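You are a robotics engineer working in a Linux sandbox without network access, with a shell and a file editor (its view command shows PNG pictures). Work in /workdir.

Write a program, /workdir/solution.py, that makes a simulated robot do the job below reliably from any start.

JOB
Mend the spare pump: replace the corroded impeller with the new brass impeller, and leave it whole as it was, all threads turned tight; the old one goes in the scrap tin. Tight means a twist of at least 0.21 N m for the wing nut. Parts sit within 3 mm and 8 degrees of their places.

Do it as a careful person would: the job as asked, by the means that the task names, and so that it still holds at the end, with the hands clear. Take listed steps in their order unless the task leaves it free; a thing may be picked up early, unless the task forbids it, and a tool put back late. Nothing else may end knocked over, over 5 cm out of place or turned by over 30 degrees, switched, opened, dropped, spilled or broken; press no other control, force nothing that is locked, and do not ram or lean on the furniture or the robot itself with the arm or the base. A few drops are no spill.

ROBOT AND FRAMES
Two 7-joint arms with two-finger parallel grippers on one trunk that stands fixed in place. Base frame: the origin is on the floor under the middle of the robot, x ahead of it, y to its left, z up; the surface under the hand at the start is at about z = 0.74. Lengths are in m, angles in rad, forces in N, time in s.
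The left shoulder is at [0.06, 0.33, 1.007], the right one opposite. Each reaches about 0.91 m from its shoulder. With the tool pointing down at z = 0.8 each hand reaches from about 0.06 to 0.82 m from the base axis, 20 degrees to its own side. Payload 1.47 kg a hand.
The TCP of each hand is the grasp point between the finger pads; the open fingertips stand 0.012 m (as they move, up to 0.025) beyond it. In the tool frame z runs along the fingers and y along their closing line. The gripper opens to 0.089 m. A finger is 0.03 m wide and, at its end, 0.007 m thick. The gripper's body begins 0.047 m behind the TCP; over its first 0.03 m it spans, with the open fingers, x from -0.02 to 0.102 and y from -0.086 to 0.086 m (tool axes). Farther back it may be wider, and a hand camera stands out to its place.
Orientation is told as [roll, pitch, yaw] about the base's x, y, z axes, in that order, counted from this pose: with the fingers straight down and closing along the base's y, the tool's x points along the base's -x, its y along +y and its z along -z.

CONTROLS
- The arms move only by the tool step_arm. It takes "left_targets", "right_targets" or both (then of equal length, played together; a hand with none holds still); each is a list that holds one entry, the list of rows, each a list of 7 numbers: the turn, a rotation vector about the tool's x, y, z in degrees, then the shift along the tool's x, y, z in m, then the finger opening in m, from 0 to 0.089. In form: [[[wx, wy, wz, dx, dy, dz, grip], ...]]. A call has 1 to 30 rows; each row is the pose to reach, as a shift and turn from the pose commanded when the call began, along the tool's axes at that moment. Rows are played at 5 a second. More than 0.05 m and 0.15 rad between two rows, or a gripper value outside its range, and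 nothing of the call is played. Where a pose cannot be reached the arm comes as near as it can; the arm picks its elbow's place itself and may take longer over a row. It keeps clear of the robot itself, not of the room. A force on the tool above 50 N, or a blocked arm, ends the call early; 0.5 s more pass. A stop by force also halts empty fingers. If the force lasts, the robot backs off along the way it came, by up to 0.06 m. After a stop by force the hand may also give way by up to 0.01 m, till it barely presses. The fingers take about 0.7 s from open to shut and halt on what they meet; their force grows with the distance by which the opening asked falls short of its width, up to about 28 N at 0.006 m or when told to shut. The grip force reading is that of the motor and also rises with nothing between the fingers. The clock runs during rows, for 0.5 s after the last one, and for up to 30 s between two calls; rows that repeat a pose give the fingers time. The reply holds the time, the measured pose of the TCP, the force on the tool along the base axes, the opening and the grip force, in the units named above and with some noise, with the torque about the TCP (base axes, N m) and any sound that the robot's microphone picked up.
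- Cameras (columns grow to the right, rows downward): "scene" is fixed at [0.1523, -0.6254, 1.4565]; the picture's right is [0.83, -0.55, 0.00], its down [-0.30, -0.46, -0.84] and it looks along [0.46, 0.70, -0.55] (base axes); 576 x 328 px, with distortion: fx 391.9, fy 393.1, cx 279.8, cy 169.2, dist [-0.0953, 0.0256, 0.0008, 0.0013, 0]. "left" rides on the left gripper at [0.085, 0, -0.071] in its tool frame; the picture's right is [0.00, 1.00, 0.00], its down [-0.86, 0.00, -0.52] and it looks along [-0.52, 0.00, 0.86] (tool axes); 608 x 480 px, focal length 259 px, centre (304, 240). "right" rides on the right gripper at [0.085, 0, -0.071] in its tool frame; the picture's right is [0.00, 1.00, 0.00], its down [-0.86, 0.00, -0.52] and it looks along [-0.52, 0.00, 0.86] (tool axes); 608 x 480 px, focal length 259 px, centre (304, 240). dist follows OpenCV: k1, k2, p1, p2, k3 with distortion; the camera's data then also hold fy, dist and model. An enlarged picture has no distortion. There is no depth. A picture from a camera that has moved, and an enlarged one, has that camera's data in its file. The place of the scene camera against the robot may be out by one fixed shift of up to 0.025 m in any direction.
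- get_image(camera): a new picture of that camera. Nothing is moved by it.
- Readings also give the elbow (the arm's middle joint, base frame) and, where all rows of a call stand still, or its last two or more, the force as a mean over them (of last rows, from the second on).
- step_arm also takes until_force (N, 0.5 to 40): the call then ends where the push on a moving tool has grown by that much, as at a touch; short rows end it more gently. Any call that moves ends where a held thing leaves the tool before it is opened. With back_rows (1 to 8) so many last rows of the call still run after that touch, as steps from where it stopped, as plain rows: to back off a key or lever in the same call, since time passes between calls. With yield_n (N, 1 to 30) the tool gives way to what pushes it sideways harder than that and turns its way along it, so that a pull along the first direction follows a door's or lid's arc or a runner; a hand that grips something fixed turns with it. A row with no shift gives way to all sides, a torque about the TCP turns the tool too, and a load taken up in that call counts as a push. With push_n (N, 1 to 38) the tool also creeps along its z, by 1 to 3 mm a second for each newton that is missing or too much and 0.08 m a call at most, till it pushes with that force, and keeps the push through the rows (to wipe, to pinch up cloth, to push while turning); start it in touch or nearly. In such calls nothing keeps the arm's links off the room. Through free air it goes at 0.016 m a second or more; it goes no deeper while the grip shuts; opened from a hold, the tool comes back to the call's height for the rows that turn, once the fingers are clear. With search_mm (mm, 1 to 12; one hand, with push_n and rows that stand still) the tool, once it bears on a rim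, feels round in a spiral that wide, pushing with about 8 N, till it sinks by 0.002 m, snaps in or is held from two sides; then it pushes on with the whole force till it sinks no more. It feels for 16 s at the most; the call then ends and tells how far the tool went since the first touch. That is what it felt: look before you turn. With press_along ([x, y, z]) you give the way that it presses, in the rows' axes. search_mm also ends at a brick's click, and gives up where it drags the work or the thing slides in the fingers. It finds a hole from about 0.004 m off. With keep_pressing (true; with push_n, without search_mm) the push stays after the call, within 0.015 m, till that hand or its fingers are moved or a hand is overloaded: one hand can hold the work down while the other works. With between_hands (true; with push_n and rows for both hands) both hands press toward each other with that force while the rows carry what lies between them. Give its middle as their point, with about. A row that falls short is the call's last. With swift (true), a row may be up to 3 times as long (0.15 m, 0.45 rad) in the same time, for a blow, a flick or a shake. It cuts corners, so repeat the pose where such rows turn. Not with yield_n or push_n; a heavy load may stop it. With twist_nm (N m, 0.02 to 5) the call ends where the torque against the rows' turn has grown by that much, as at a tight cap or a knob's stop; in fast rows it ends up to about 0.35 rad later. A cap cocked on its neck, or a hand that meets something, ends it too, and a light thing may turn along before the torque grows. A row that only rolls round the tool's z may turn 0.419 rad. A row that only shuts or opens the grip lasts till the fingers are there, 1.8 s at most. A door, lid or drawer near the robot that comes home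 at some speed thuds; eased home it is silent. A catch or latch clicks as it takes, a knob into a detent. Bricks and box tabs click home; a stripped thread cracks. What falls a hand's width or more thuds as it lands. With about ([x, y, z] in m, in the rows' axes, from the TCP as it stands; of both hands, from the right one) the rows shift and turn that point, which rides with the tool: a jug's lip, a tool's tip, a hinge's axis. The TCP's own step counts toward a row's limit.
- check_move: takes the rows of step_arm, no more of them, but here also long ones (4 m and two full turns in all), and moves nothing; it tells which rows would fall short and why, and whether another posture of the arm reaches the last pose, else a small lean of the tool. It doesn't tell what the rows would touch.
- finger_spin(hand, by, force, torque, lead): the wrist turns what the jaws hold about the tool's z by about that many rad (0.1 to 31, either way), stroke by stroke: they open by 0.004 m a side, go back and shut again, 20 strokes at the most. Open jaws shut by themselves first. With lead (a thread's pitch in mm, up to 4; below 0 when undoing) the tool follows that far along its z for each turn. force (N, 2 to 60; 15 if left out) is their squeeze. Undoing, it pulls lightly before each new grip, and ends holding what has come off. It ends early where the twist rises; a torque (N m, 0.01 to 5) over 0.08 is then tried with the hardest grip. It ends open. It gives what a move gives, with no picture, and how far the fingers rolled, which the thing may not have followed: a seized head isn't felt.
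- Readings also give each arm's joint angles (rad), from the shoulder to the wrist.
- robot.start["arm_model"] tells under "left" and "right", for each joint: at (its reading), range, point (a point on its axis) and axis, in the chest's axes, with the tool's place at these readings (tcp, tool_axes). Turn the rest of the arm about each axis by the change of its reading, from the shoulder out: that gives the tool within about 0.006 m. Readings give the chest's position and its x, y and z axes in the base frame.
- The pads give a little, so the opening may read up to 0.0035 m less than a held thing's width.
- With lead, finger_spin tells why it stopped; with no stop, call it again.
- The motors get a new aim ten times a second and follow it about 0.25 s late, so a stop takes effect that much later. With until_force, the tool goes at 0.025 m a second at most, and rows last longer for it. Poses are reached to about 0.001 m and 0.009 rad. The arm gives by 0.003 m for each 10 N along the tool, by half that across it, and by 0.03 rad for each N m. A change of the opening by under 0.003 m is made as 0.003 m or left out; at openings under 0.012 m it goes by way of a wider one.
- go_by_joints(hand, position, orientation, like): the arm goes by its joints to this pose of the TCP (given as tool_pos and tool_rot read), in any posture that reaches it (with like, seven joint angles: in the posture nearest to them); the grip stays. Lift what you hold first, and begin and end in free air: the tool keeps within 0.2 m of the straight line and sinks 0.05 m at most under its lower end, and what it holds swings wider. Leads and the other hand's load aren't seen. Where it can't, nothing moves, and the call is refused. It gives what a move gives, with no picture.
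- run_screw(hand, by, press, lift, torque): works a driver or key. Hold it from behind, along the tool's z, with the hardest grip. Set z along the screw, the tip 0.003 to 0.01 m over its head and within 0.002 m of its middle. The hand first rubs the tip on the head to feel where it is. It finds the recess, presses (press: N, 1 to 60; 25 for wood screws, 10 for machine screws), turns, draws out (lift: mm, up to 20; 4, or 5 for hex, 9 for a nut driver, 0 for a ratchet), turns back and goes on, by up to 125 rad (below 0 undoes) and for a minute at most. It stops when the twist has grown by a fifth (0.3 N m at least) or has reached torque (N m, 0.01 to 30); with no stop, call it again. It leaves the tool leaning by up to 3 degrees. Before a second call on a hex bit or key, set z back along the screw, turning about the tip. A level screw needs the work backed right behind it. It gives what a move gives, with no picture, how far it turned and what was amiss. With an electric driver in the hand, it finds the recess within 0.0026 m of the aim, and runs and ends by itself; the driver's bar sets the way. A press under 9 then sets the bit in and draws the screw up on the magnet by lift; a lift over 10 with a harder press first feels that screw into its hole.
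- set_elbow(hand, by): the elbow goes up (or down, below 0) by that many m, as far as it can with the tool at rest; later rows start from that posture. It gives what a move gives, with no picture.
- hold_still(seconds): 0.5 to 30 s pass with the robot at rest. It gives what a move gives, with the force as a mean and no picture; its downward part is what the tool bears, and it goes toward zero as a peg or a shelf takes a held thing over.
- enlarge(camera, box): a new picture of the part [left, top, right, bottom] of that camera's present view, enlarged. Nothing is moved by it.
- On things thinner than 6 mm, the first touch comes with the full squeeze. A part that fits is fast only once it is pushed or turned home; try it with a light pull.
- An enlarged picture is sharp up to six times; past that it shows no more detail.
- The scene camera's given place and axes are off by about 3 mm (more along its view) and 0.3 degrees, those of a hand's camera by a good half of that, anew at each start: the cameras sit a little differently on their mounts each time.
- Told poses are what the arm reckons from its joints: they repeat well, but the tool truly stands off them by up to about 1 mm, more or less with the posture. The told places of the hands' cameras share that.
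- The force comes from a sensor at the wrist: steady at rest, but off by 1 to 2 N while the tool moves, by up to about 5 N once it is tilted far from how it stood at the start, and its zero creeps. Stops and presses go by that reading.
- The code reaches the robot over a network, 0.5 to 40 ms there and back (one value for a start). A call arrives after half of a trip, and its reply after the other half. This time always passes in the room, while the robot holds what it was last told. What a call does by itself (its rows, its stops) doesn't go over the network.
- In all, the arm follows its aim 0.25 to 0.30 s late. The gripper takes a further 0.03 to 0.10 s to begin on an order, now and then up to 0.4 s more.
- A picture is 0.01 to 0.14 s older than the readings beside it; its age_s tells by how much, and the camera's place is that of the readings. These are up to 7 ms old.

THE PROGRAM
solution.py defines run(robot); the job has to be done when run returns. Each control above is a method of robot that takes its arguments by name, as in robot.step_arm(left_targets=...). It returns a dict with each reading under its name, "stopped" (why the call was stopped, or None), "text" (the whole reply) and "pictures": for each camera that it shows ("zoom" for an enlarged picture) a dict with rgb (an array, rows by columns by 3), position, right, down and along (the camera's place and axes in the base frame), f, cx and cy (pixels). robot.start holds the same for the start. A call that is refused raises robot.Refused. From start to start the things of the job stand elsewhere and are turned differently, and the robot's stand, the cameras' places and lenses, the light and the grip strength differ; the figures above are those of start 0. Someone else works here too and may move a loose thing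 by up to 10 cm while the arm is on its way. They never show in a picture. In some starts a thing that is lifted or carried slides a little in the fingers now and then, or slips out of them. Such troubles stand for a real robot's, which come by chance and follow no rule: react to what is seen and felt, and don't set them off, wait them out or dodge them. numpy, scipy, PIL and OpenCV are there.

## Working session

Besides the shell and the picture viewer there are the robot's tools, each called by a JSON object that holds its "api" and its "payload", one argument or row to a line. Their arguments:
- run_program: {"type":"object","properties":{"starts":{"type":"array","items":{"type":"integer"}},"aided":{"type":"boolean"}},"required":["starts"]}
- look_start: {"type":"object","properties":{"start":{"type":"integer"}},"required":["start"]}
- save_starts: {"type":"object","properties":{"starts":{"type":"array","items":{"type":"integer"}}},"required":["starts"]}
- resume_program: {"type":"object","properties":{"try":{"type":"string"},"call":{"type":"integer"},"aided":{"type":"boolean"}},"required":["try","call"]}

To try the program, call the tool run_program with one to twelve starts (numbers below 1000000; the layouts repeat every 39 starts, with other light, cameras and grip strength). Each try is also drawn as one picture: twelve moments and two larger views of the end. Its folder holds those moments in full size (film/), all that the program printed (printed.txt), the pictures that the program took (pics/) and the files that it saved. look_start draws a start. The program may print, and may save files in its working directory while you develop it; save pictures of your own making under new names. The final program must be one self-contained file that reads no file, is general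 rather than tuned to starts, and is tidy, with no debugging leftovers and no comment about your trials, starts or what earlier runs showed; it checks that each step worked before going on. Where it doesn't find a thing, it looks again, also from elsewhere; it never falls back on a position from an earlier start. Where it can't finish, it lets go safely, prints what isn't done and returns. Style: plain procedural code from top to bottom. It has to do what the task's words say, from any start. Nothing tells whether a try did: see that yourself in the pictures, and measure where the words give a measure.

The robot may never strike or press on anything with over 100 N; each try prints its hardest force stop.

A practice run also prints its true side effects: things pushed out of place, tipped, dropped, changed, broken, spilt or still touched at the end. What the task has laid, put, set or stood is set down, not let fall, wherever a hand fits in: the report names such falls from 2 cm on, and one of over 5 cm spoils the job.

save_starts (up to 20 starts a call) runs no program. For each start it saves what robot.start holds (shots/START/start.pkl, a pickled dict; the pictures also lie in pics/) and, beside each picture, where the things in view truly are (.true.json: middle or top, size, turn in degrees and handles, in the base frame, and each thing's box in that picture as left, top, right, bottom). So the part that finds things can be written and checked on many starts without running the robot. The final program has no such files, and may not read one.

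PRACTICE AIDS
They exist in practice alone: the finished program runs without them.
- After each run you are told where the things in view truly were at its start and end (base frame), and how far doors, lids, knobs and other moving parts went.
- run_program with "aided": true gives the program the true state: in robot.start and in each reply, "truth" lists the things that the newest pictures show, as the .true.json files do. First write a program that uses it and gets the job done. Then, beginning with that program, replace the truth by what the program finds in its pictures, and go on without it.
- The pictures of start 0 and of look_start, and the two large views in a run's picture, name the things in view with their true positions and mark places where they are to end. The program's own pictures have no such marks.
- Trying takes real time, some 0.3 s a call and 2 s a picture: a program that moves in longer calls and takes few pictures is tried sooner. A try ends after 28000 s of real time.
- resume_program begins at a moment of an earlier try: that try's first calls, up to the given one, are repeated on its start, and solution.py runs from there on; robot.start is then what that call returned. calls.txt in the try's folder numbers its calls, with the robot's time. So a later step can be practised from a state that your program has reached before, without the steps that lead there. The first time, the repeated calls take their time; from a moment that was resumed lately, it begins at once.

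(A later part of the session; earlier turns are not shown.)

```bash
cd /workdir && wc -l dev/*.py solution.py && cat dev/p1.py
```

```text
    35 dev/c1.py
    34 dev/c2.py
    17 dev/e1.py
    19 dev/e2.py
    24 dev/e3.py
    32 dev/e4.py
    20 dev/e5.py
    44 dev/e6.py
    55 dev/e7.py
    56 dev/e8.py
    96 dev/lib.py
    12 dev/mont.py
    17 dev/ortho.py
   268 dev/p1.py
   198 dev/p2.py
    91 dev/p2a.py
   235 dev/p3.py
   300 dev/p4.py
     5 dev/shim.py
    10 dev/tab.py
    69 dev/trace.py
    15 dev/vt.py
    18 dev/x.py
  1070 solution.py
  2740 total
"""Mend the spare pump: swap the corroded impeller for the brass one and close the pump again.

A hand's pose is written as six numbers: the point between the shut fingertips (x, y, z), the
lean of the tool away from the vertical (a rotation vector's x and y) and its unwrapped yaw.
"""
from types import SimpleNamespace

import cv2
import numpy as np
from scipy.spatial.transform import Rotation

# The robot.
HANDS = ("left", "right")
OTHER = {"left": "right", "right": "left"}
UP = np.array([0.0, 0.0, 1.0])
TOOL_DOWN = np.diag([-1.0, 1.0, -1.0])
TIP = 0.025                              # shut fingertips beyond the TCP
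CAMERA = np.array([0.085, 0.0, -0.096])  # a hand's camera from its fingertips, tool axes
WRIST_BACK, WRIST_SIDE = 0.272, 0.076    # the wrist's centre from the fingertips
STRETCH = 0.643                          # longest usable span from shoulder to wrist
ROLL = 2.7                               # usable turn of the wrist either side of its middle
ROUND = np.radians(np.arange(0, 360, 15))
PITCHES = (0.0, 0.12, -0.12, 0.24, -0.24, 0.36, 0.48)
CRUISE = 0.21                            # fingertips' height over the table when travelling

W = SimpleNamespace()                    # all that the robot knows about itself and the room


class Trouble(Exception):
    """A step did not work."""


class Dropped(Trouble):
    """The held part has left the fingers."""


# ---------------------------------------------------------------- geometry

def heading(angle):
    return np.array([np.cos(angle), np.sin(angle), 0.0])


def bearing(vector):
    return np.arctan2(vector[1], vector[0])


def wrap(angle, period=2 * np.pi):
    return (angle + period / 2) % period - period / 2


def apart(a, b):
    return float(np.hypot(a[0] - b[0], a[1] - b[1]))


def about_z(angle):
    return Rotation.from_rotvec(angle * UP).as_matrix()


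def axes(pose):
    return Rotation.from_rotvec([pose[3], pose[4], 0.0]).as_matrix() @ about_z(pose[5]) @ TOOL_DOWN


def pose_at(point, height, yaw, pitch=0.0):
    """A pose at a height over the table; pitch turns the fingers toward the camera's side."""
    return np.array([point[0], point[1], W.table + height,
                     -pitch * np.sin(yaw), pitch * np.cos(yaw), yaw])


def raised(pose, by):
    return pose + [0.0, 0.0, by, 0.0, 0.0, 0.0]


def turned(pose, by):
    return pose + [0.0, 0.0, 0.0, 0.0, 0.0, by]


def stretch(hand, pose):
    along = axes(pose)[:, 2]
    span = pose[:3] - WRIST_BACK * along - W.shoulder[hand]
    return np.hypot(span @ along, np.linalg.norm(np.cross(span, along)) - WRIST_SIDE)


def within_reach(hand, pose, limit=STRETCH):
    """The pose, leaned outward by as little as the arm needs to get there."""
    pose = np.array(pose)
    outward = heading(bearing(pose[:3] - W.shoulder[hand]) - np.pi / 2)[:2]
    for _ in range(250):
        if stretch(hand, pose) <= limit:
            break
        pose[3:5] += 0.004 * outward
    return pose


def easy_yaw(hand, point):
    """The yaw at which the wrist, over this point, is in the middle of its range."""
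    now = measured(hand)
    roll = W.reply[hand + "_joint angles"][6] * W.roll_sense[hand]
    swing = bearing(point[:2] - W.shoulder[hand][:2]) - bearing(now[:3] - W.shoulder[hand])
    return now[5] - roll + swing


# ---------------------------------------------------------------- readings and moves

def measured(hand):
    tool = Rotation.from_euler("xyz", W.reply[hand + "_tool_rot"]).as_matrix() @ TOOL_DOWN
    axis = np.cross(-UP, tool[:, 2])
    lean = axis / np.sinc(np.arctan2(np.linalg.norm(axis), -tool[2, 2]) / np.pi)
    yaw = bearing((Rotation.from_rotvec(-lean).as_matrix() @ tool @ TOOL_DOWN)[:, 0])
    near = W.aim[hand][5]
    return np.r_[W.reply[hand + "_tool_pos"] + TIP * tool[:, 2], lean[:2], near + wrap(yaw - near)]


def height(hand):
    return measured(hand)[2] - W.table


def width(hand):
    return W.reply[hand + "_grip_width"]


def push(hand):
    return W.reply[hand + "_force"][2]


def twist(hand):
    return W.reply[hand + "_moment"][2]


def heard(sound):
    return any(line.startswith("heard") and sound in line for line in W.reply["text"].splitlines())


def play(hand, poses, grips=None, **options):
    """One step_arm call through these poses. Returns why it stopped early, or None."""
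    grips = grips or [W.grip[hand]] * len(poses)
    start = W.aim[hand]
    tool = axes(start)
    rows = []
    for pose, grip in zip(poses, grips):
        goal = axes(pose)
        turn = Rotation.from_matrix(tool.T @ goal).as_rotvec()
        if turn[2] * (pose[5] - start[5]) > np.pi:
            turn *= 1 - 2 * np.pi / np.linalg.norm(turn)
        shift = tool.T @ (pose[:3] - TIP * goal[:, 2] - start[:3] + TIP * tool[:, 2])
        rows.append([float(v) for v in (*np.degrees(turn), *shift, grip)])
    W.reply = W.robot.step_arm(**{hand + "_targets": [rows]}, **options)
    W.grip[hand] = grips[-1]
    stopped = W.reply["stopped"]
    W.aim[hand] = (start + poses[-1]) / 2 if stopped else np.array(poses[-1])
    if stopped and "on the row's line" in stopped:
        way = poses[-1] - start
        W.aim[hand] = start + way * ((measured(hand) - start)[:3] @ way[:3]) / (way[:3] @ way[:3] + 1e-12)
    elif stopped or "push_n" in options:
        W.aim[hand] = measured(hand)
    if W.held[hand] and (width(hand) < 0.002 or "left the tool" in (stopped or "")):
        lost, W.held[hand] = W.held[hand].name, None
        W.place[lost] = np.r_[measured(hand)[:2], W.table, W.place[lost][3]]
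        raise Dropped(f"the {lost} slipped out of the fingers")
    return stopped


def between(a, b, step=0.048, turn=0.14):
    """Evenly spaced poses from a (left out) to b."""
    angle = np.linalg.norm(b[3:5] - a[3:5]) + abs(b[5] - a[5])
    length = np.linalg.norm(b[:3] - a[:3]) + TIP * np.linalg.norm(b[3:5] - a[3:5])
    count = int(max(1, np.ceil(length / step), np.ceil(angle / turn)))
    return [a + (b - a) * k / count for k in range(1, count + 1)]


def move(hand, *waypoints, step=None, grip=None, rest=0):
    """Go through free air along straight lines; rest is a number of rows to stand still for."""
    step = step or (0.035 if W.held[hand] else 0.048)
    poses = [W.aim[hand]]
    for waypoint in waypoints:
        poses += between(poses[-1], waypoint, step)
    poses = poses[1:] + [poses[-1]] * rest
    if grip is not None:
        W.grip[hand] = grip
    while poses:
        count = min(len(poses), 30)
        while abs(poses[count - 1][5] - W.aim[hand][5]) > 3.0:
            count -= 1
        stopped = play(hand, poses[:count])
        if stopped:
            raise Trouble(f"the {hand} arm was stopped on its way: {stopped}")
        poses = poses[count:]


def settle(hand, pose, tolerance):
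    """Correct the last millimetres in free air, by the arm's own reading."""
    for _ in range(3):
        error = measured(hand) - pose
        if np.linalg.norm(error[:3]) < tolerance and np.linalg.norm(error[3:]) < 0.013:
            return
        if np.linalg.norm(error[:3]) > 0.015 or np.linalg.norm(error[3:]) > 0.1:
            raise Trouble(f"the {hand} arm did not get to its pose")
        W.aim[hand] = W.aim[hand] + error * (1.0 if np.linalg.norm(error[:3]) > 0.0015 else 0.5)
        move(hand, pose, rest=2)


def travel(hand, pose, grip=None, exact=False):
    """Up to the cruising height, across, and down to the pose."""
    start = W.aim[hand]
    level = W.table + CRUISE
    route = []
    if apart(start, pose) > 0.015 or np.linalg.norm(pose[3:] - start[3:]) > 0.1:
        route = [within_reach(hand, raised(end, level - end[2]))
                 for end in (start, pose) if end[2] < level - 0.001]
    if grip is not None and start[2] < level - 0.001 and route:
        move(hand, route.pop(0))
    move(hand, *route, pose, grip=grip, rest=2 if exact else 1)
    settle(hand, pose, 0.001 if exact else 0.004)


def set_grip(hand, opening):
    play(hand, [W.aim[hand]], [opening])


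def feel(hand, goal, force=4.0, step=0.002):
    """Go slowly to a pose. True if something resisted with that force on the way."""
    step = max(step, np.linalg.norm(goal[:3] - W.aim[hand][:3]) / 25)
    return bool(play(hand, between(W.aim[hand], goal, step), until_force=force))


def over(hand, rise):
    """The pose that lies this much over the present one."""
    return within_reach(hand, raised(W.aim[hand], rise))


def unfold(hand, pose, like):
    """Go to a pose by the joints, into a posture that leaves them room all over the table."""
    tool = axes(pose)
    W.reply = W.robot.go_by_joints(hand=hand, position=(pose[:3] - TIP * tool[:, 2]).tolist(), like=like,
                                   orientation=Rotation.from_matrix(tool @ TOOL_DOWN).as_euler("xyz").tolist())
    W.aim[hand] = pose


def rest_pose(hand):
    point = W.shoulder[hand] + [0.30, 0.05 * np.sign(W.shoulder[hand][1]), 0.0]
    return pose_at(point, 0.32, np.pi)


def retire(hand):
    """Take a hand up and to its own side, out of the other's way."""
    pose = rest_pose(hand)
    if apart(W.aim[hand], pose) > 0.02:
        easy = easy_yaw(hand, pose)
        travel(hand, np.r_[pose[:5], easy + wrap(pose[5] - easy)])


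def wake(robot):
    W.robot, W.reply = robot, robot.start
    W.table = 0.74
    W.aim = {hand: np.zeros(6) for hand in HANDS}
    W.aim = {hand: measured(hand) for hand in HANDS}
    W.grip = {hand: 0.089 for hand in HANDS}
    W.held = {hand: None for hand in HANDS}
    W.camera_shift = {hand: np.zeros(3) for hand in HANDS}
    W.place, W.berth, W.studs, W.clutter = {}, {}, {}, np.zeros((0, 3))
    W.shoulder, W.roll_sense, W.view = {}, {}, {}
    for hand in HANDS:
        picture = robot.start["pictures"][hand]
        W.view[hand] = SimpleNamespace(f=picture["f"], centre=np.array([picture["cx"], picture["cy"]]),
                                       size=np.array(picture["rgb"].shape[1::-1]))
        model = robot.start["arm_model"][hand]
        W.shoulder[hand] = robot.start["chest position"] + np.array(model["point"][0])
        W.roll_sense[hand] = -np.sign(np.dot(model["axis"][6], np.array(model["tool_axes"])[:, 2]))
```

```bash
cd /workdir && cat dev/p2.py
```

```text
# ---------------------------------------------------------------- the parts

def arc(radius, z, count, centre=0.0, half=np.pi):
    """Edge points of a level arc about (centre, 0), each as x, y, z and its outward normal."""
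    angle = half * (2 * np.arange(count) + 1 - count) / count
    cos, sin = np.cos(angle), np.sin(angle)
    return np.c_[centre + radius * cos, radius * sin, np.full(count, z), cos, sin]


def line(a, b, z, count):
    a, b = np.array(a), np.array(b)
    points = a + (b - a) * (np.arange(count)[:, None] + 0.5) / count
    normal = np.array([b[1] - a[1], a[0] - b[0]]) / np.linalg.norm(b - a)
    return np.c_[points, np.full(count, z), np.tile(normal, (count, 1))]


def spun(copies, *edges, first=0.0):
    """The edges repeated evenly round the middle."""
    edges = np.vstack(edges)
    turns = [about_z(first + 2 * np.pi * k / copies) for k in range(copies)]
    return np.vstack([np.c_[edges[:, :3] @ turn.T, edges[:, 3:] @ turn[:2, :2].T] for turn in turns])


NUT_EDGES = np.vstack([
    arc(0.0033, 0.010, 12), spun(2, arc(0.0074, 0.009, 12, half=1.1), first=np.pi / 2),
    spun(2, line((0.0085, 0.002), (0.0155, 0.002), 0.016, 6), line((0.0085, -0.002), (0.0155, -0.002), 0.016, 6),
         line((0.0155, -0.0015), (0.0155, 0.0015), 0.016, 3))])
CAP_EDGES = arc(0.009, 0.0155, 40)
IMPELLER_EDGES = np.vstack([
    arc(0.034, 0.003, 48), arc(0.011, 0.028, 24), spun(6, line((0.006, 0.0), (0.003, 0.0052), 0.028, 5))])
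COVER_EDGES = np.vstack([
    arc(0.021, 0.040, 24), arc(0.0145, 0.040, 18), spun(3, arc(0.050, 0.008, 12, half=0.7), first=np.pi / 3),
    spun(3, arc(0.012, 0.008, 12, 0.062, 1.6), line((0.052, 0.012), (0.062, 0.012), 0.008, 4),
         line((0.052, -0.012), (0.062, -0.012), 0.008, 4))])
TIN_EDGES = spun(4, line((0.065, -0.05), (0.065, 0.05), 0.035, 20))
PUMP_EDGES = np.vstack([arc(0.075, 0.150, 36), arc(0.090, 0.120, 36)])

# For each part: its edges, the turn after which it looks the same, its colour, its radius and
# height, how high over its foot the fingertips take it and how wide it is there.
NUT = SimpleNamespace(edges=NUT_EDGES, period=np.pi, colour="steel", radius=0.016, tall=0.019,
                      grip=0.013, width=0.004)
CAP = SimpleNamespace(edges=CAP_EDGES, period=0.0, colour="dark", radius=0.009, tall=0.016,
                      grip=0.003, width=0.018)
BRASS = SimpleNamespace(edges=IMPELLER_EDGES, period=np.pi / 3, colour="brass", radius=0.034, tall=0.028,
                        grip=0.012, width=0.022)
CORRODED = SimpleNamespace(**{**vars(BRASS), "colour": "green"})
COVER = SimpleNamespace(edges=COVER_EDGES, period=2 * np.pi / 3, colour="blue", radius=0.074, tall=0.040,
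                        grip=0.019, width=0.042)
TIN = SimpleNamespace(edges=TIN_EDGES, period=np.pi / 2, colour="red", radius=0.085, tall=0.035)
NUTS = ("first wing nut", "second wing nut", "third wing nut")
PARTS = {**dict.fromkeys(NUTS, NUT), "shaft cap": CAP, "brass impeller": BRASS, "corroded impeller": CORRODED,
         "cover": COVER, "scrap tin": TIN, "pump": SimpleNamespace(edges=PUMP_EDGES)}

# Heights of the parts' feet over the table when they are in place, and of the studs' tips.
IMPELLER_SEAT, COVER_SEAT, NUT_SEAT, CAP_SEAT, TIN_FLOOR = 0.112, 0.126, 0.134, 0.140, 0.004
STUD_TIP, STUD_CIRCLE, PITCH = 0.146, 0.062, 0.001
TIGHT = 0.21                             # N m
SLACK = 0.014                            # how much wider than a part the fingers open
WING_ROOM = 0.04                         # the opening that clears a wing nut's wings

# The part of the table that the arms can work on, as a grid.
CELL = 0.002
GRID = np.dstack(np.meshgrid(np.arange(0.22, 0.96, CELL), np.arange(-0.5, 0.7, CELL), [0.0]))
MIDDLE = np.array([0.45, 0.0])           # where both hands reach with ease
VIEWS = ((0.5, 0.25), (0.74, 0.25), (0.72, 0.0), (0.45, 0.0), (0.45, 0.45), (0.62, -0.2))


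# ---------------------------------------------------------------- seeing

def project(picture, points):
    """The column and the row at which points show."""
    offset = points - picture["position"]
    depth = np.maximum(offset @ picture["along"], 0.01)
    return (picture["cx"] + picture["f"] * (offset @ picture["right"]) / depth,
            picture["cy"] + picture["f"] * (offset @ picture["down"]) / depth)


def sample(picture, image, points):
    """The image's values at a grid of points; not a number outside the picture."""
    columns, rows = project(picture, points)
    return cv2.remap(image, np.float32(columns - 0.5), np.float32(rows - 0.5), cv2.INTER_LINEAR,
                     borderMode=cv2.BORDER_CONSTANT, borderValue=(np.nan,) * 3)


def edge_scores(picture, image, edges, places, gap):
    """For each place (x, y, z, yaw), how well the picture has edges where the shape has them."""
    cos, sin = np.cos(places[:, 3:]), np.sin(places[:, 3:])
    x, y, z, nx, ny = edges.T
    points = places[:, None, :3] + np.dstack([cos * x - sin * y, sin * x + cos * y, 0 * cos + z])
    across = gap * np.dstack([cos * nx - sin * ny, sin * nx + cos * ny, 0 * cos * z])
    steps = []
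    for way in (across, across[..., [1, 0, 2]] * [1, -1, 0]):
        step = sample(picture, image, points + way) - sample(picture, image, points - way)
        step = np.sqrt(np.sum(step * step, axis=-1))
        steps.append(step / (step + 0.25))
    seen = np.maximum(np.isfinite(steps[0] - steps[1]).sum(axis=1), 0.7 * len(edges))
    return np.nansum(steps[0] - steps[1], axis=1) / seen


def fit(picture, part, guess, spread, rise=0.0):
    """The place near the guess at which a part best fits the picture, and how well it does."""
    image = np.log(np.float32(picture["rgb"]) + 20)
    scale = picture["f"] / ((guess[:3] - picture["position"]) @ picture["along"])
    best, step = np.array(guess, float), min(0.003, part.radius / 8)
    ranges = np.array([spread, spread, rise, part.period / 2])
    while step > 0.0001:
        gap = max(step, 0.0005, 1.2 / scale)
        blurred = cv2.GaussianBlur(image, (0, 0), 0.55 * gap * scale)
        steps = np.array([step, step, 1.5 * step, step / part.radius])
        for reach in (ranges, [0.0, 0.0, 0.0, part.period / 2]):
            offsets = np.meshgrid(*[s * np.arange(-n, n + 1) for s, n in zip(steps, np.ceil(reach / steps))])
            places = best + np.stack(offsets, axis=-1).reshape(-1, 4)
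            scores = np.concatenate([edge_scores(picture, blurred, part.edges, chunk, gap)
                                     for chunk in np.array_split(places, len(places) // 2000 + 1)])
            best = places[np.argmax(scores)]
        ranges = np.where(ranges > 0, 1.49 * steps, 0.0)
        step /= 2
    best[3] = guess[3] + wrap(best[3] - guess[3], part.period or 1.0)
    return best, scores.max()


def look(hand, point=None, radius=0.0):
    """A picture from a hand's camera; with a point, enlarged round it (None if it is out of view)."""
    if point is None:
        picture = W.robot.get_image(camera=hand)["pictures"][hand]
    else:
        view = W.view[hand]
        pose = measured(hand)
        offset = axes(pose).T @ (point[:3] - pose[:3]) - CAMERA
        depth = offset @ [-0.52, 0.0, 0.854]
        centre = view.centre + view.f * np.array([offset[1], offset @ [-0.854, 0.0, -0.52]]) / max(depth, 0.01)
        if np.any(centre < 10) or np.any(centre > view.size - 10):
            return None
        half = view.size * np.clip(1.2 * radius * view.f / depth / view.size[1], 1 / 12, 1 / 2)
        centre = np.clip(centre, half, view.size - half)
        box = [int(v) for v in (*(centre - half), *(centre + half))]
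        picture = W.robot.enlarge(camera=hand, box=box)["pictures"]["zoom"]
    return {**picture, "position": picture["position"] + axes(measured(hand)) @ W.camera_shift[hand]}


def colour_mask(picture, colour):
    """Where the picture has a colour, judged against the table's wood."""
    red, green, blue = np.log(np.float32(cv2.GaussianBlur(picture["rgb"], (0, 0), 0.7)) + 10).transpose(2, 0, 1)
    tones = np.dstack([red - green, green - blue, green])
    wood = (tones[..., 1] > 0.15) & (np.abs(tones[..., 0]) < 0.3) & (green > 4.2)
    warm, yellow, light = (tones - np.median(tones[wood], axis=0)).transpose(2, 0, 1)
    grey = (np.abs(warm + 0.07) < 0.2) & (yellow < -0.22) & (yellow > -0.75)
    return np.float32({
        "wood": (np.abs(warm - 0.02) < 0.14) & (np.abs(yellow) < 0.22) & (light > -0.65),
        "brass": (warm + yellow > 0.27) & (yellow > 0.08),
        "red": (warm > 0.33) & (yellow < -0.15),
        "blue": (warm < -0.3) & (yellow < -0.7),
        "green": (warm < -0.22) & (yellow > -0.6),
        "dark": grey & (light < -0.7),
        "steel": grey & (light > -0.9),
        "white": grey & (light > -0.45),
    }[colour])


def table_map(picture, colour, height):
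    """A colour's mask as it lies on a level plane over the table; 0 where it isn't in view."""
    mask = colour_mask(picture, colour)
    return np.nan_to_num(sample(picture, mask, GRID + (W.table + height) * UP))


def disc_mean(image, radius):
    size = 2 * int(radius / CELL) + 1
    disc = np.float32(cv2.getStructuringElement(cv2.MORPH_ELLIPSE, (size, size)))
    return cv2.filter2D(image, -1, disc / disc.sum())


def patches(picture, part, foot):
    """Places where a patch of the part's colour and size shows, the clearest first."""
    mask = table_map(picture, part.colour, foot + part.tall / 3)
    clearness = 1.3 * disc_mean(mask, 0.8 * part.radius) - 1.8 * disc_mean(mask, 1.7 * part.radius)
    places = []
    while len(places) < 12 and clearness.max() > 0.08:
        peak = point = GRID[np.unravel_index(np.argmax(clearness), clearness.shape)]
        for _ in range(2):
            near = np.linalg.norm(GRID - point, axis=-1) < 1.1 * part.radius
            point = np.average(GRID[near], axis=0, weights=mask[near] + 1e-6)
        places.append(np.array([point[0], point[1], W.table + foot, 0.0]))
        clearness[np.linalg.norm(GRID - peak, axis=-1) < 0.01 + part.radius] = 0
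    return places


def note_clutter(picture):
    """Take large pale things, such as the leaflet, for obstacles that rise steeply from their edges."""
    pale = np.uint8(disc_mean(table_map(picture, "white", 0.0), 0.002) > 0.7)
    filled = np.zeros_like(pale)
    for outline in cv2.findContours(pale, cv2.RETR_EXTERNAL, cv2.CHAIN_APPROX_SIMPLE)[0]:
        if cv2.contourArea(outline) * CELL ** 2 > 0.002:
            cv2.fillConvexPoly(filled, cv2.convexHull(outline), 1)
    depth = CELL * cv2.distanceTransform(filled, cv2.DIST_L2, 3)[::7, ::7]
    tops = GRID[::7, ::7] + (W.table + np.minimum(3.5 * depth, 0.28))[..., None] * UP
    W.clutter = tops[(depth > 0) & (depth < 0.12)]
```

```bash
cd /workdir && cat dev/p3.py
```

```text
# ---------------------------------------------------------------- keeping clear

def on_pump(place):
    return place[2] > W.table + 0.09


def obstacles(name=None, at=None):
    """The top points of all known things, but for a named part and what is under it at this place."""
    tops = [W.clutter, [[9.0, 9.0, 0.0]]]
    for other, place in W.place.items():
        beneath = name and on_pump(at) and apart(place, at) < 0.13
        if other != name and not beneath and not holder(other):
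            tops.append(place[:3] + PARTS[other].edges[::2, :3] @ about_z(place[3]).T)
    return np.vstack(tops)


def clearance(pose, opening, tops):
    """The gap between the hand, taken as a few boxes, and the nearest of these points."""
    jaw = opening / 2
    middle, half_x, half_y, back = np.array([
        [0.0, 0.016, jaw + 0.008, 0.0], [0.0, 0.016, jaw + 0.015, 0.007], [0.0, 0.015, jaw + 0.035, 0.042],
        [0.0, 0.015, jaw + 0.052, 0.056], [0.0, 0.028, 0.055, 0.068], [0.0, 0.038, 0.055, 0.1],
        [0.055, 0.057, 0.018, 0.087]]).T
    x, y, z = ((tops - pose[:3]) @ axes(pose)).T[..., None]
    gaps = np.array([abs(x - middle) - half_x, abs(y) - half_y, z + back])
    return np.min(np.linalg.norm(np.maximum(gaps, 0), axis=0) + np.minimum(gaps.max(axis=0), 0))


def best_pose(hand, poses, opening, tops):
    """The clearest and easiest of these poses, and by how much even that one falls short."""
    easy = easy_yaw(hand, poses[0])
    rated = []
    for pose in poses:
        pose[5] = easy + wrap(pose[5] - easy)
        room = clearance(pose, opening, tops)
        fault = (max(0, 0.004 - room) + max(0, stretch(hand, pose) - STRETCH)
                 + 0.1 * max(0, abs(pose[5] - easy) - ROLL))
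        effort = 0.05 * np.linalg.norm(pose[3:5]) + 0.002 * abs(pose[5] - W.aim[hand][5]) + 0.001 * abs(pose[5] - easy)
        rated.append((100 * fault + effort - min(room, 0.025), fault, pose))
    _, fault, pose = min(rated, key=lambda entry: entry[0])
    return pose, fault


def grip_pose(hand, name, place, pitch):
    """The best pose in which to hold a part that stands at this place, and its fault."""
    part = PARTS[name]
    yaws = place[3] + np.array([0.0, np.pi]) if part is NUT else W.aim[hand][5] + ROUND
    level = place[2] - W.table + part.grip + 0.015 * abs(np.sin(pitch))
    poses = [pose_at(place, level, yaw, pitch) for yaw in yaws]
    return best_pose(hand, poses, part.width + SLACK, obstacles(name, place))


# ---------------------------------------------------------------- finding things

def hover(hand, point, level=CRUISE, yaws=None, back=0.0):
    """Bring a hand's camera straight over a point, or back from there by a little."""
    retire(OTHER[hand])
    poses = []
    for yaw in W.aim[hand][5] + ROUND if yaws is None else yaws:
        for pitch in (0.0, 0.1, 0.2, 0.35):
            pose = pose_at(point, level, yaw, pitch)
            pose[:2] -= (axes(pose) @ (CAMERA - [back, 0.0, 0.0]))[:2]
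            poses.append(pose)
    pose, _ = best_pose(hand, poses, 0.04, obstacles())
    travel(hand, within_reach(hand, pose), grip=0.0)


def sight(hand, name, guess, spread=0.012, rise=0.0):
    """The part's place as an enlarged picture shows it near the guess, or None."""
    part = PARTS[name]
    picture = look(hand, guess[:3] + part.tall / 2 * UP, part.radius + spread)
    if picture is None:
        return None
    place, score = fit(picture, part, guess, spread, rise)
    return place if score > 0.27 else None


def spot(hand, name, picture, foot=0.0):
    """The part's place if it shows in this picture of the table, or None."""
    part, last = PARTS[name], W.place.get(name)
    guesses = [guess for guess in patches(picture, part, foot)
               if not any(apart(guess, place) < 0.01 for other, place in W.place.items()
                          if other != name and not holder(other) and not on_pump(place))]
    if last is not None:
        guesses = sorted((guess + [0, 0, 0, last[3]] for guess in guesses), key=lambda guess: apart(guess, last))
    for guess in guesses[:4]:
        place = sight(hand, name, guess, 0.008 + 0.3 * part.radius)
        if place is not None:
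            return place
    return None


def search(hand, name, foot=0.0):
    """Look for a part from here, and then from all over the table."""
    for view in (None, *VIEWS):
        if view is not None:
            hand = "left" if view[1] > -0.1 else "right"
            hover(hand, view, 0.3, back=0.04)
        place = spot(hand, name, look(hand), foot)
        if place is not None:
            return place
    raise Trouble(f"the {name} is nowhere to be seen")


def find(hand, name):
    """Measure a part's place from straight above; look round for it if it has gone."""
    for _ in range(3):
        hover(hand, W.place[name], back=0.35 * PARTS[name].radius)
        place = sight(hand, name, W.place[name])
        if place is not None:
            W.place[name] = place
            return place
        W.place[name] = search(hand, name)
    raise Trouble(f"the {name} can't be made out")


def choose_berth(name, wish):
    """Keep a bare piece of table near the wish, with room for the fingers, to stand a part on."""
    if name in W.berth:
        return
    radius, pump = PARTS[name].radius, W.place["pump"]
    hover("left", wish, 0.3, back=0.09)
    bare = np.uint8(disc_mean(table_map(look("left"), "wood", 0.0), 0.004) > 0.55)
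    good = CELL * cv2.distanceTransform(bare, cv2.DIST_L2, 5) > radius + 0.03
    good &= (np.linalg.norm(GRID[..., :2] - pump[:2], axis=-1) > 0.2) & (GRID[..., 0] < pump[0] - 0.07)
    for other, place in [*W.place.items(), *W.berth.items()]:
        if other not in (name, "pump") and not on_pump(place):
            good &= np.linalg.norm(GRID[..., :2] - place[:2], axis=-1) > radius + PARTS[other].radius + 0.035
    points = GRID[good & (GRID[..., 0] > 0.33)]
    if not len(points):
        raise Trouble(f"there is no room for the {name}")
    W.berth[name] = points[np.argmin(np.linalg.norm(points[:, :2] - wish[:2], axis=1))] + W.table * UP


def probe(hand, point, expected, yaw=None):
    """The height over the table at which the shut fingertips meet something at this point."""
    pose = pose_at(point, expected + 0.025, W.aim[hand][5] if yaw is None else yaw)
    travel(hand, within_reach(hand, pose), grip=0.0)
    touched = feel(hand, raised(W.aim[hand], -0.04), 3.5)
    found = height(hand) if touched else -1.0
    move(hand, over(hand, 0.02))
    return found


# ---------------------------------------------------------------- handling

def holder(name):
    return next((hand for hand in HANDS if W.held[hand] and W.held[hand].name == name), None)


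def grasp(hand, name, pose):
    """Go down round a part and shut the fingers on it."""
    part, place = PARTS[name], W.place[name]
    above = within_reach(hand, raised(pose, part.tall - part.grip + 0.01))
    travel(hand, above, grip=part.width + SLACK, exact=True)
    seen = sight(hand, name, place, 0.008)
    if seen is None or apart(seen, place) > 0.006:
        raise Trouble(f"the {name} is no longer where it was seen")
    if not feel(hand, pose, step=0.003):
        set_grip(hand, 0.0)
        if abs(width(hand) - part.width) < 0.003:
            return
        set_grip(hand, part.width + SLACK)
    move(hand, above)
    raise Trouble(f"the fingers missed the {name}")


def lift(hand, name, pitch, force):
    """Take the gripped part up. False if it is held fast."""
    place, pose = W.place[name], W.aim[hand]
    W.held[hand] = SimpleNamespace(name=name, pitch=pitch, turn=place[3] - pose[5],
                                   rise=PARTS[name].grip + 0.015 * abs(np.sin(pitch)))
    if feel(hand, over(hand, 0.045 if on_pump(place) else 0.015), force, 0.003):
        W.held[hand] = None
        return False
    return True


def take(hand, name, pitch):
    """Grip a part where it was just seen and lift it."""
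    pose, fault = grip_pose(hand, name, W.place[name], pitch)
    if fault > 0:
        raise Trouble(f"the {hand} hand can't get at the {name}")
    grasp(hand, name, pose)
    if not lift(hand, name, pitch, 25.0):
        raise Trouble(f"the {name} is stuck")


def release(hand, name):
    """Open the fingers and take them up clear of the part."""
    part = PARTS[name]
    W.held[hand] = None
    set_grip(hand, part.width + SLACK)
    move(hand, over(hand, part.tall - part.grip + 0.015))


def set_down(hand, place):
    """Stand the held part at this place."""
    held = W.held[hand]
    pose, fault = grip_pose(hand, held.name, np.r_[place[:3], W.aim[hand][5]], held.pitch)
    if fault > 0:
        raise Trouble(f"the {hand} hand can't get the {held.name} to its place")
    travel(hand, raised(pose, 0.03))
    if not feel(hand, raised(pose, -0.012)) or measured(hand)[2] > pose[2] + 0.018:
        raise Trouble(f"the {held.name} found no footing")
    W.place[held.name] = np.r_[place[:3], pose[5] + held.turn]
    release(hand, held.name)


def park(hand):
    set_down(hand, W.berth[W.held[hand].name])


def carrier(name, *places):
    """The hand, and its pitch, that can best hold a part at all of these places."""
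    for pitch in PITCHES:
        for hand in HANDS:
            if all(grip_pose(hand, name, place, pitch)[1] == 0 for place in places):
                return hand, pitch
    raise Trouble(f"no hand can get at the {name}")


def fetch(name):
    """Have a part in the left hand, upright; where that can't be done at once, by way of its berth."""
    hand = holder(name)
    if hand and (hand == "right" or W.held[hand].pitch):
        park(hand)
    if not holder(name):
        hand, pitch = carrier(name, find("left", name))
        if hand == "right":
            find(hand, name)
        take(hand, name, pitch)
        fetch(name)
```

```bash
cd /workdir && cat dev/p4.py && cat dev/trace.py && cat dev/build.sh
```

```text
# ---------------------------------------------------------------- wing nuts

def stud(name):
    pump = W.place["pump"]
    return W.studs.setdefault(name, pump[:3] + STUD_CIRCLE * heading(pump[3] + NUTS.index(name) * 2 * np.pi / 3))


def stroke(axis, yaw, rise, **options):
    """Turn the left hand round an upright axis to this yaw, rising as it goes."""
    start = W.aim["left"]
    count = int(np.ceil(max(abs(yaw - start[5]) / 0.4, abs(rise) / 0.0004)))
    poses = []
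    for share in np.arange(1, count + 1) / count:
        angle = share * (yaw - start[5])
        pose = turned(raised(start, share * rise), angle)
        pose[:2] = axis[:2] + about_z(angle)[:2, :2] @ (start[:2] - axis[:2])
        poses.append(pose)
    return play("left", poses, **options)


def regrip(axis, turn, rise):
    """Let go of the wings, swing round them by half a turn and grip them again."""
    start = raised(W.aim["left"], rise)
    centred = np.r_[axis[:2], start[2:]]
    swing = [turned(centred, turn * k / 8) for k in range(1, 9)]
    play("left", [start, start, *swing, swing[-1]], [0.0, *[WING_ROOM] * 9, 0.0])
    if abs(width("left") - NUT.width) > 0.003:
        raise Trouble("the fingers missed a wing nut's wings")


def unscrew(name):
    """Turn a wing nut off its stud, half a turn at a time, and lift it."""
    place = find("left", name)
    axis = stud(name)
    last = easy_yaw("left", axis) + np.pi / 2
    pose = within_reach("left", pose_at(axis, STUD_TIP + 0.008, last - (last - place[3]) % np.pi))
    pose[2] = place[2] + NUT.grip
    grasp("left", name, pose)
    for _ in range(24):
        before, rest = measured("left"), push("left")
        turn = last - W.aim["left"][5]
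        stroke(axis, last, 0.003)
        after = measured("left")
        if after[2] - before[2] > 0.002 and push("left") - rest > -2.0:
            W.place[name][3] = last
            pulled = W.aim["left"]
            if lift("left", name, 0.0, 8.0):
                return
            move("left", pulled)
        if turn > 3.0:
            axis[:2] += 0.4 * ((before + after)[:2] / 2 - axis[:2])
        W.place[name][2] += PITCH * turn / (2 * np.pi)
        regrip(axis, -np.pi, PITCH * turn / (2 * np.pi) - 0.003)
    raise Trouble(f"the {name} does not come off")


def is_fast(pull):
    """Whether the gripped part stays put under a light pull."""
    start = W.aim["left"]
    play("left", [raised(start, pull)] * 3)
    fast = push("left") - W.free_push < -1.5
    play("left", [start])
    return fast


def tighten(axis):
    """Turn on in small steps. True once the twist is well over what is asked."""
    for step in range(16):
        start = W.aim["left"]
        play("left", [turned(start, -0.05)] * 3)
        if abs(twist("left") - W.free_twist) > 1.8 * TIGHT:
            return True
        if step >= 7 and abs(twist("left") - W.free_twist) < 0.1:
            break
    return False


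def screw_on(name):
    """Set a wing nut on its stud, start it on the thread and turn it down tight."""
    axis = stud(name)
    easy = easy_yaw("left", axis)
    fetch(name)
    if not insert(axis, [easy + np.pi / 2], NUT_SEAT + 0.006, STUD_TIP, 6.0):
        park("left")
        raise Trouble(f"the {name} does not go on its stud")
    for attempt in range(4):
        stroke(axis, easy - np.pi / 2, -0.0015)
        if is_fast(0.0035):
            break
        if attempt == 3:
            move("left", over("left", 0.03))
            park("left")
            raise Trouble(f"the {name} does not take the thread")
        stroke(axis, easy + np.pi / 2, 0.0015)
    W.held["left"] = None
    W.place[name] = np.array([axis[0], axis[1], W.table + NUT_SEAT, 0.0])
    level = W.table + NUT_SEAT + 0.0055 + NUT.grip
    for _ in range(24):
        if W.aim["left"][5] < easy - 0.8:
            regrip(axis, np.pi, level - W.aim["left"][2])
        start = W.aim["left"][5]
        stopped = stroke(axis, easy - np.pi / 2, -0.001, twist_nm=0.12)
        level = max(level - PITCH * (start - W.aim["left"][5]) / (2 * np.pi), W.table + NUT_SEAT + NUT.grip)
        if stopped and tighten(axis):
            W.place[name][3] = measured("left")[5]
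            release("left", name)
            if probe("left", axis, NUT_SEAT + NUT.tall) > NUT_SEAT + NUT.tall + 0.002:
                raise Trouble(f"the {name} jammed before it was down")
            return
    raise Trouble(f"the {name} does not come tight")


# ---------------------------------------------------------------- the job

def insert(point, yaws, home, clear, force):
    """Lower the held part over a point and feel for the way in. True once its foot is at home."""
    rise = W.held["left"].rise
    for yaw in yaws:
        above = within_reach("left", pose_at(point, clear + rise + 0.008, yaw))
        goal = within_reach("left", pose_at(point, clear + rise, yaw))
        goal[2] = W.table + home + rise - 0.006
        travel("left", above, exact=True)
        W.free_push, W.free_twist = push("left"), twist("left")
        feel("left", goal)
        if height("left") - rise > home + 0.0025:
            play("left", [W.aim["left"]] * 2, push_n=force, search_mm=5)
        if height("left") - rise < home + 0.0025:
            return True
        feel("left", np.r_[W.aim["left"][:2], above[2:]], 15.0, 0.004)
    return False


def matching_yaws(name, nudges):
    """The tool's yaws that line the held part up with the pump."""
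    period = 2 * np.pi if name == "cover" else PARTS[name].period
    yaw = W.place["pump"][3] - W.held["left"].turn
    easy = easy_yaw("left", W.place["pump"])
    yaw = easy + wrap(yaw - easy, period)
    if abs(yaw - easy) > ROLL + 0.4:
        yaw = easy + wrap(yaw - easy, PARTS[name].period)
    return [yaw + nudge for nudge in nudges]


def leave_seated(name, seat, offset=0.0):
    """Let go of a part in the pump and feel whether its top is as low as it should be."""
    pump = W.place["pump"]
    W.place[name] = np.array([pump[0], pump[1], W.table + seat, W.aim["left"][5] + W.held["left"].turn])
    release("left", name)
    top = probe("left", pump[:3] + offset * heading(W.aim["left"][5]), seat + PARTS[name].tall)
    if abs(top - seat - PARTS[name].tall) > 0.002:
        raise Trouble(f"the {name} does not sit home")


def survey():
    """Find the pump, the brass impeller and the tin; feel the pump's height; true up the camera."""
    unfold("right", rest_pose("right"), [-0.2, -0.6, 0.0, 2.2, 0.0, 1.5, 0.0])
    unfold("left", pose_at((0.56, 0.12), 0.42, 0.0), [0.4, 0.4, 0.0, 0.9, 0.0, 1.9, -2.7])
    set_grip("left", 0.0)
    picture = look("left")
    note_clutter(picture)
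    wanted = {"cover": COVER_SEAT, "brass impeller": 0.0, "scrap tin": 0.0}
    places = {name: spot("left", name, picture, foot) for name, foot in wanted.items()}
    for name, foot in wanted.items():
        W.place[name] = search("left", name, foot) if places[name] is None else places[name]
    easy = easy_yaw("left", W.place["cover"])
    tools, seen = [], []
    for yaw in (easy - np.pi / 2, easy + np.pi / 2):
        hover("left", W.place["cover"], yaws=[yaw], back=0.026)
        tools.append(axes(measured("left")))
        seen.append(sight("left", "cover", W.place["cover"], 0.015, 0.009))
        if seen[-1] is None:
            raise Trouble("the pump can't be made out")
    pump = np.mean(seen, axis=0)
    top = probe("left", pump[:3] + 0.008 * heading(W.aim["left"][5]), COVER_SEAT + COVER.tall)
    if top < 0:
        raise Trouble("the pump isn't where it was seen")
    W.table += top - COVER_SEAT - COVER.tall
    sums = np.vstack([np.c_[-tool, np.eye(3)[:, :2]] for tool in tools])
    solved = np.linalg.lstsq(sums, np.concatenate([place[:3] - (W.table + COVER_SEAT) * UP for place in seen]),
                             rcond=None)[0]
    W.camera_shift["left"] += solved[:3]
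    W.place["pump"] = np.array([solved[3], solved[4], W.table, pump[3]])
    for name in ("brass impeller", "scrap tin"):
        W.place[name][2] = W.table
    for name, seat in (("cover", COVER_SEAT), ("shaft cap", CAP_SEAT), ("corroded impeller", IMPELLER_SEAT)):
        W.place[name] = W.place["pump"] + [0.0, 0.0, seat, 0.0]
    for name in NUTS:
        W.place[name] = np.r_[stud(name)[:2], W.table + NUT_SEAT, 0.0]


def take_off(name):
    """Take a part off the pump and stand it on the table."""
    choose_berth(name, W.place["pump"][:2] + [-0.17, 0.14])
    if name in NUTS and on_pump(W.place[name]) and not holder(name):
        unscrew(name)
    fetch(name)
    park("left")


def scrap(name):
    """Stand the old impeller in the tin, with whichever hand reaches that."""
    def in_tin():
        return W.place["scrap tin"] + [0.0, 0.0, TIN_FLOOR, 0.0]

    choose_berth(name, MIDDLE)
    if not holder(name) and on_pump(W.place[name]):
        fetch(name)
    hand = holder(name)
    if hand and grip_pose(hand, name, in_tin(), W.held[hand].pitch)[1] > 0:
        park(hand)
    if not holder(name):
        place = find("left", name)
        try:
            hand, pitch = carrier(name, place, in_tin())
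        except Trouble:
            fetch(name)
            raise
        if hand == "right":
            find(hand, name)
        take(hand, name, pitch)
    find(hand, "scrap tin")
    set_down(hand, in_tin())
    if apart(find(hand, name), W.place["scrap tin"]) > 0.04:
        raise Trouble(f"the {name} is not in the tin")
    del W.berth[name]


def fit_impeller(name):
    choose_berth(name, MIDDLE)
    fetch(name)
    if not insert(W.place["pump"], matching_yaws(name, (0.0, 0.17, -0.17, 0.35, -0.35, 0.52)),
                  IMPELLER_SEAT, CAP_SEAT + 0.012, 10.0):
        park("left")
        raise Trouble(f"the {name} does not go on the shaft")
    leave_seated(name, IMPELLER_SEAT, 0.02)


def fit_cap(name):
    fetch(name)
    if not insert(W.place["pump"], [easy_yaw("left", W.place["pump"])], CAP_SEAT + 0.0015, CAP_SEAT + 0.012, 8.0):
        park("left")
        raise Trouble(f"the {name} does not go on the shaft")
    for force in (16.0, 26.0):
        feel("left", raised(W.aim["left"], -0.012), force, 0.001)
        W.aim["left"][2] = measured("left")[2]
        if is_fast(0.002):
            leave_seated(name, CAP_SEAT)
            return
    move("left", over("left", 0.03))
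    park("left")
    raise Trouble(f"the {name} does not snap on")


def fit_cover(name):
    fetch(name)
    if not insert(W.place["pump"], matching_yaws(name, (0.0, 0.025, -0.025)), COVER_SEAT, CAP_SEAT + CAP.tall, 10.0):
        park("left")
        raise Trouble(f"the {name} does not go over the studs")
    leave_seated(name, COVER_SEAT, 0.008)


def insist(step, *arguments):
    """Do a step, and try it again a few times if it goes wrong."""
    for tries_left in range(5, -1, -1):
        try:
            return step(*arguments)
        except (Trouble, W.robot.Refused) as trouble:
            print(f"{trouble}; " + ("trying again" if tries_left else "giving up"))
            for hand in HANDS:
                if not W.held[hand] and W.grip[hand] == 0 and width(hand) > 0.002:
                    set_grip(hand, min(width(hand) + SLACK, 0.089))
            if not tries_left:
                raise


def run(robot):
    wake(robot)
    steps = [("find the pump, the brass impeller and the tin", survey)]
    steps += [(f"take off the {name}", take_off, name) for name in (*NUTS, "cover", "shaft cap")]
    steps += [("put the corroded impeller in the tin", scrap, "corroded impeller"),
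              ("fit the brass impeller", fit_impeller, "brass impeller"),
              ("fit the shaft cap", fit_cap, "shaft cap"),
              ("fit the cover", fit_cover, "cover")]
    steps += [(f"tighten the {name}", screw_on, name) for name in NUTS]
    try:
        while steps:
            insist(*steps[0][1:])
            steps.pop(0)
        print("The pump is mended.")
    except (Trouble, robot.Refused):
        print("Not done: " + "; ".join(step[0] for step in steps))
    for hand in HANDS:
        try:
            if W.held[hand]:
                insist(park, hand)
            retire(hand)
        except (Trouble, robot.Refused) as trouble:
            print(f"The {hand} hand is not clear: {trouble}")


# ======== dev tracing (not part of the final program)
import traceback as _tb, functools as _ft
_T = SimpleNamespace(f=open('trace.txt', 'w', buffering=1), n=0, pics=0, truth=None, depth=0)
def _log(*a): print(' ' * _T.depth, *a, file=_T.f)
def _fmt(v):
    if isinstance(v, np.ndarray): return '[' + ' '.join('%.4f' % x for x in v.ravel()[:8]) + ']'
    if isinstance(v, float): return '%.4f' % v
    if isinstance(v, (list, tuple)): return '(' + ','.join(_fmt(x) for x in v[:6]) + ')'
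    if isinstance(v, (dict, SimpleNamespace)): return '.'
    return str(v)
class _Robot:
    def __init__(s, r): s.r = r; s.start = r.start; s.Refused = r.Refused
    def __getattr__(s, name):
        def call(**kw):
            _T.n += 1
            try: r = getattr(s.r, name)(**kw)
            except s.r.Refused as e:
                _log('#%d REFUSED' % _T.n, name, str(e)[:300]); raise
            if name == 'step_arm':
                h = 'left' if 'left_targets' in kw else 'right'
                old = W.reply; W.reply = r; m = measured(h); W.reply = old
                snd = [l for l in r['text'].splitlines() if l.startswith('heard')]
                _log('#%d t%.0f %s n%d' % (_T.n, r['time'], h[0], len(kw[h + '_targets'][0])), {k: v for k, v in kw.items() if 'targets' not in k} or '',
                     'p %.4f %.4f %.4f l %.3f %.3f y %.3f' % tuple(m), 'F %.1f %.1f %.1f' % tuple(r[h + '_force']), 'Mz %.2f' % r[h + '_moment'][2],
                     'w %.4f q %.1f %.1f %.2f' % (r[h + '_grip_width'], *[r[h + '_joint angles'][k] for k in (0, 2, 6)]), (r['stopped'] or '').replace('stopped in row','STOP').replace(' (%s hand)' % h,'').replace('the force on the tool changed by as','touch')[:60].split(' much')[0], *snd, *[l[:150] for l in r['text'].splitlines() if 'out of reach' in l])
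            else:
                _T.pics += 1; _T.truth = r.get('truth'); _log('#%d' % _T.n, name, kw)
            return r
        return call
def _near(place, part):
    key = {'steel': 'wing', 'dark': 'cap', 'brass': 'brass', 'green': 'corroded', 'blue': 'cover', 'red': 'tin'}[part.colour]
    c = [t for t in _T.truth or [] if key in t['name'] and 'centre' in t]
    if not c: return ''
    t = min(c, key=lambda t: apart(t['centre'], place))
    return 'TRUE %s foot %.3f yaw %.0f tilt %.0f' % (t['centre'], t['foot_top_z'][0], t['yaw'], t['tilt'])
def _wrap(name):
    f = globals()[name]
    @_ft.wraps(f)
    def g(*a, **k):
        if name != 'fit': _log('>', name, *[_fmt(x) for x in a if not callable(x)], *['%s=%s' % (x, _fmt(y)) for x, y in k.items()])
        _T.depth += 1
        try: r = f(*a, **k)
        except Exception as e:
            _log('!', name, type(e).__name__, e); raise
        finally: _T.depth -= 1
        if name == 'fit': _log('fit', _fmt(r[0]), 'score %.2f' % r[1], _near(r[0], a[1]))
        elif r is not None: _log('<', name, _fmt(r))
        return r
    globals()[name] = g
for _n in ('fit find search choose_berth probe grasp lift take set_down park carrier fetch unscrew is_fast tighten screw_on insert '
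           'leave_seated survey take_off scrap fit_impeller fit_cap fit_cover retire_ upright look_round').split():
    if _n in globals(): _wrap(_n)
_insert, _set_down = insert, set_down
def _held(hand):
    if W.held[hand] and 'truth' in W.robot.start:
        m = measured(hand); look(hand, m[:3], PARTS[W.held[hand].name].radius + 0.01)
        _log('HELD', W.held[hand].name, _fmt(m), 'rise %.4f turn %.3f' % (W.held[hand].rise, W.held[hand].turn), _near(m, PARTS[W.held[hand].name]))
_travel = travel
def travel(hand, pose, grip=None, exact=False):
    _travel(hand, pose, grip, exact)
    if W.held[hand] and pose[2] < W.table + CRUISE - 0.005: _held(hand)
_run = run
def run(robot):
    try: _run(_Robot(robot))
    except Exception:
        _log(_tb.format_exc()); print(_tb.format_exc()[-600:])
    _log('END shift', _fmt(W.camera_shift['left']), 'table %.4f' % W.table)
#!/bin/sh
# build.sh [extra files] -> solution.py
cd /workdir; cat dev/p1.py dev/p2.py dev/p3.py dev/p4.py "$@" > solution.py; python3 -m py_compile solution.py && wc -l solution.py
```

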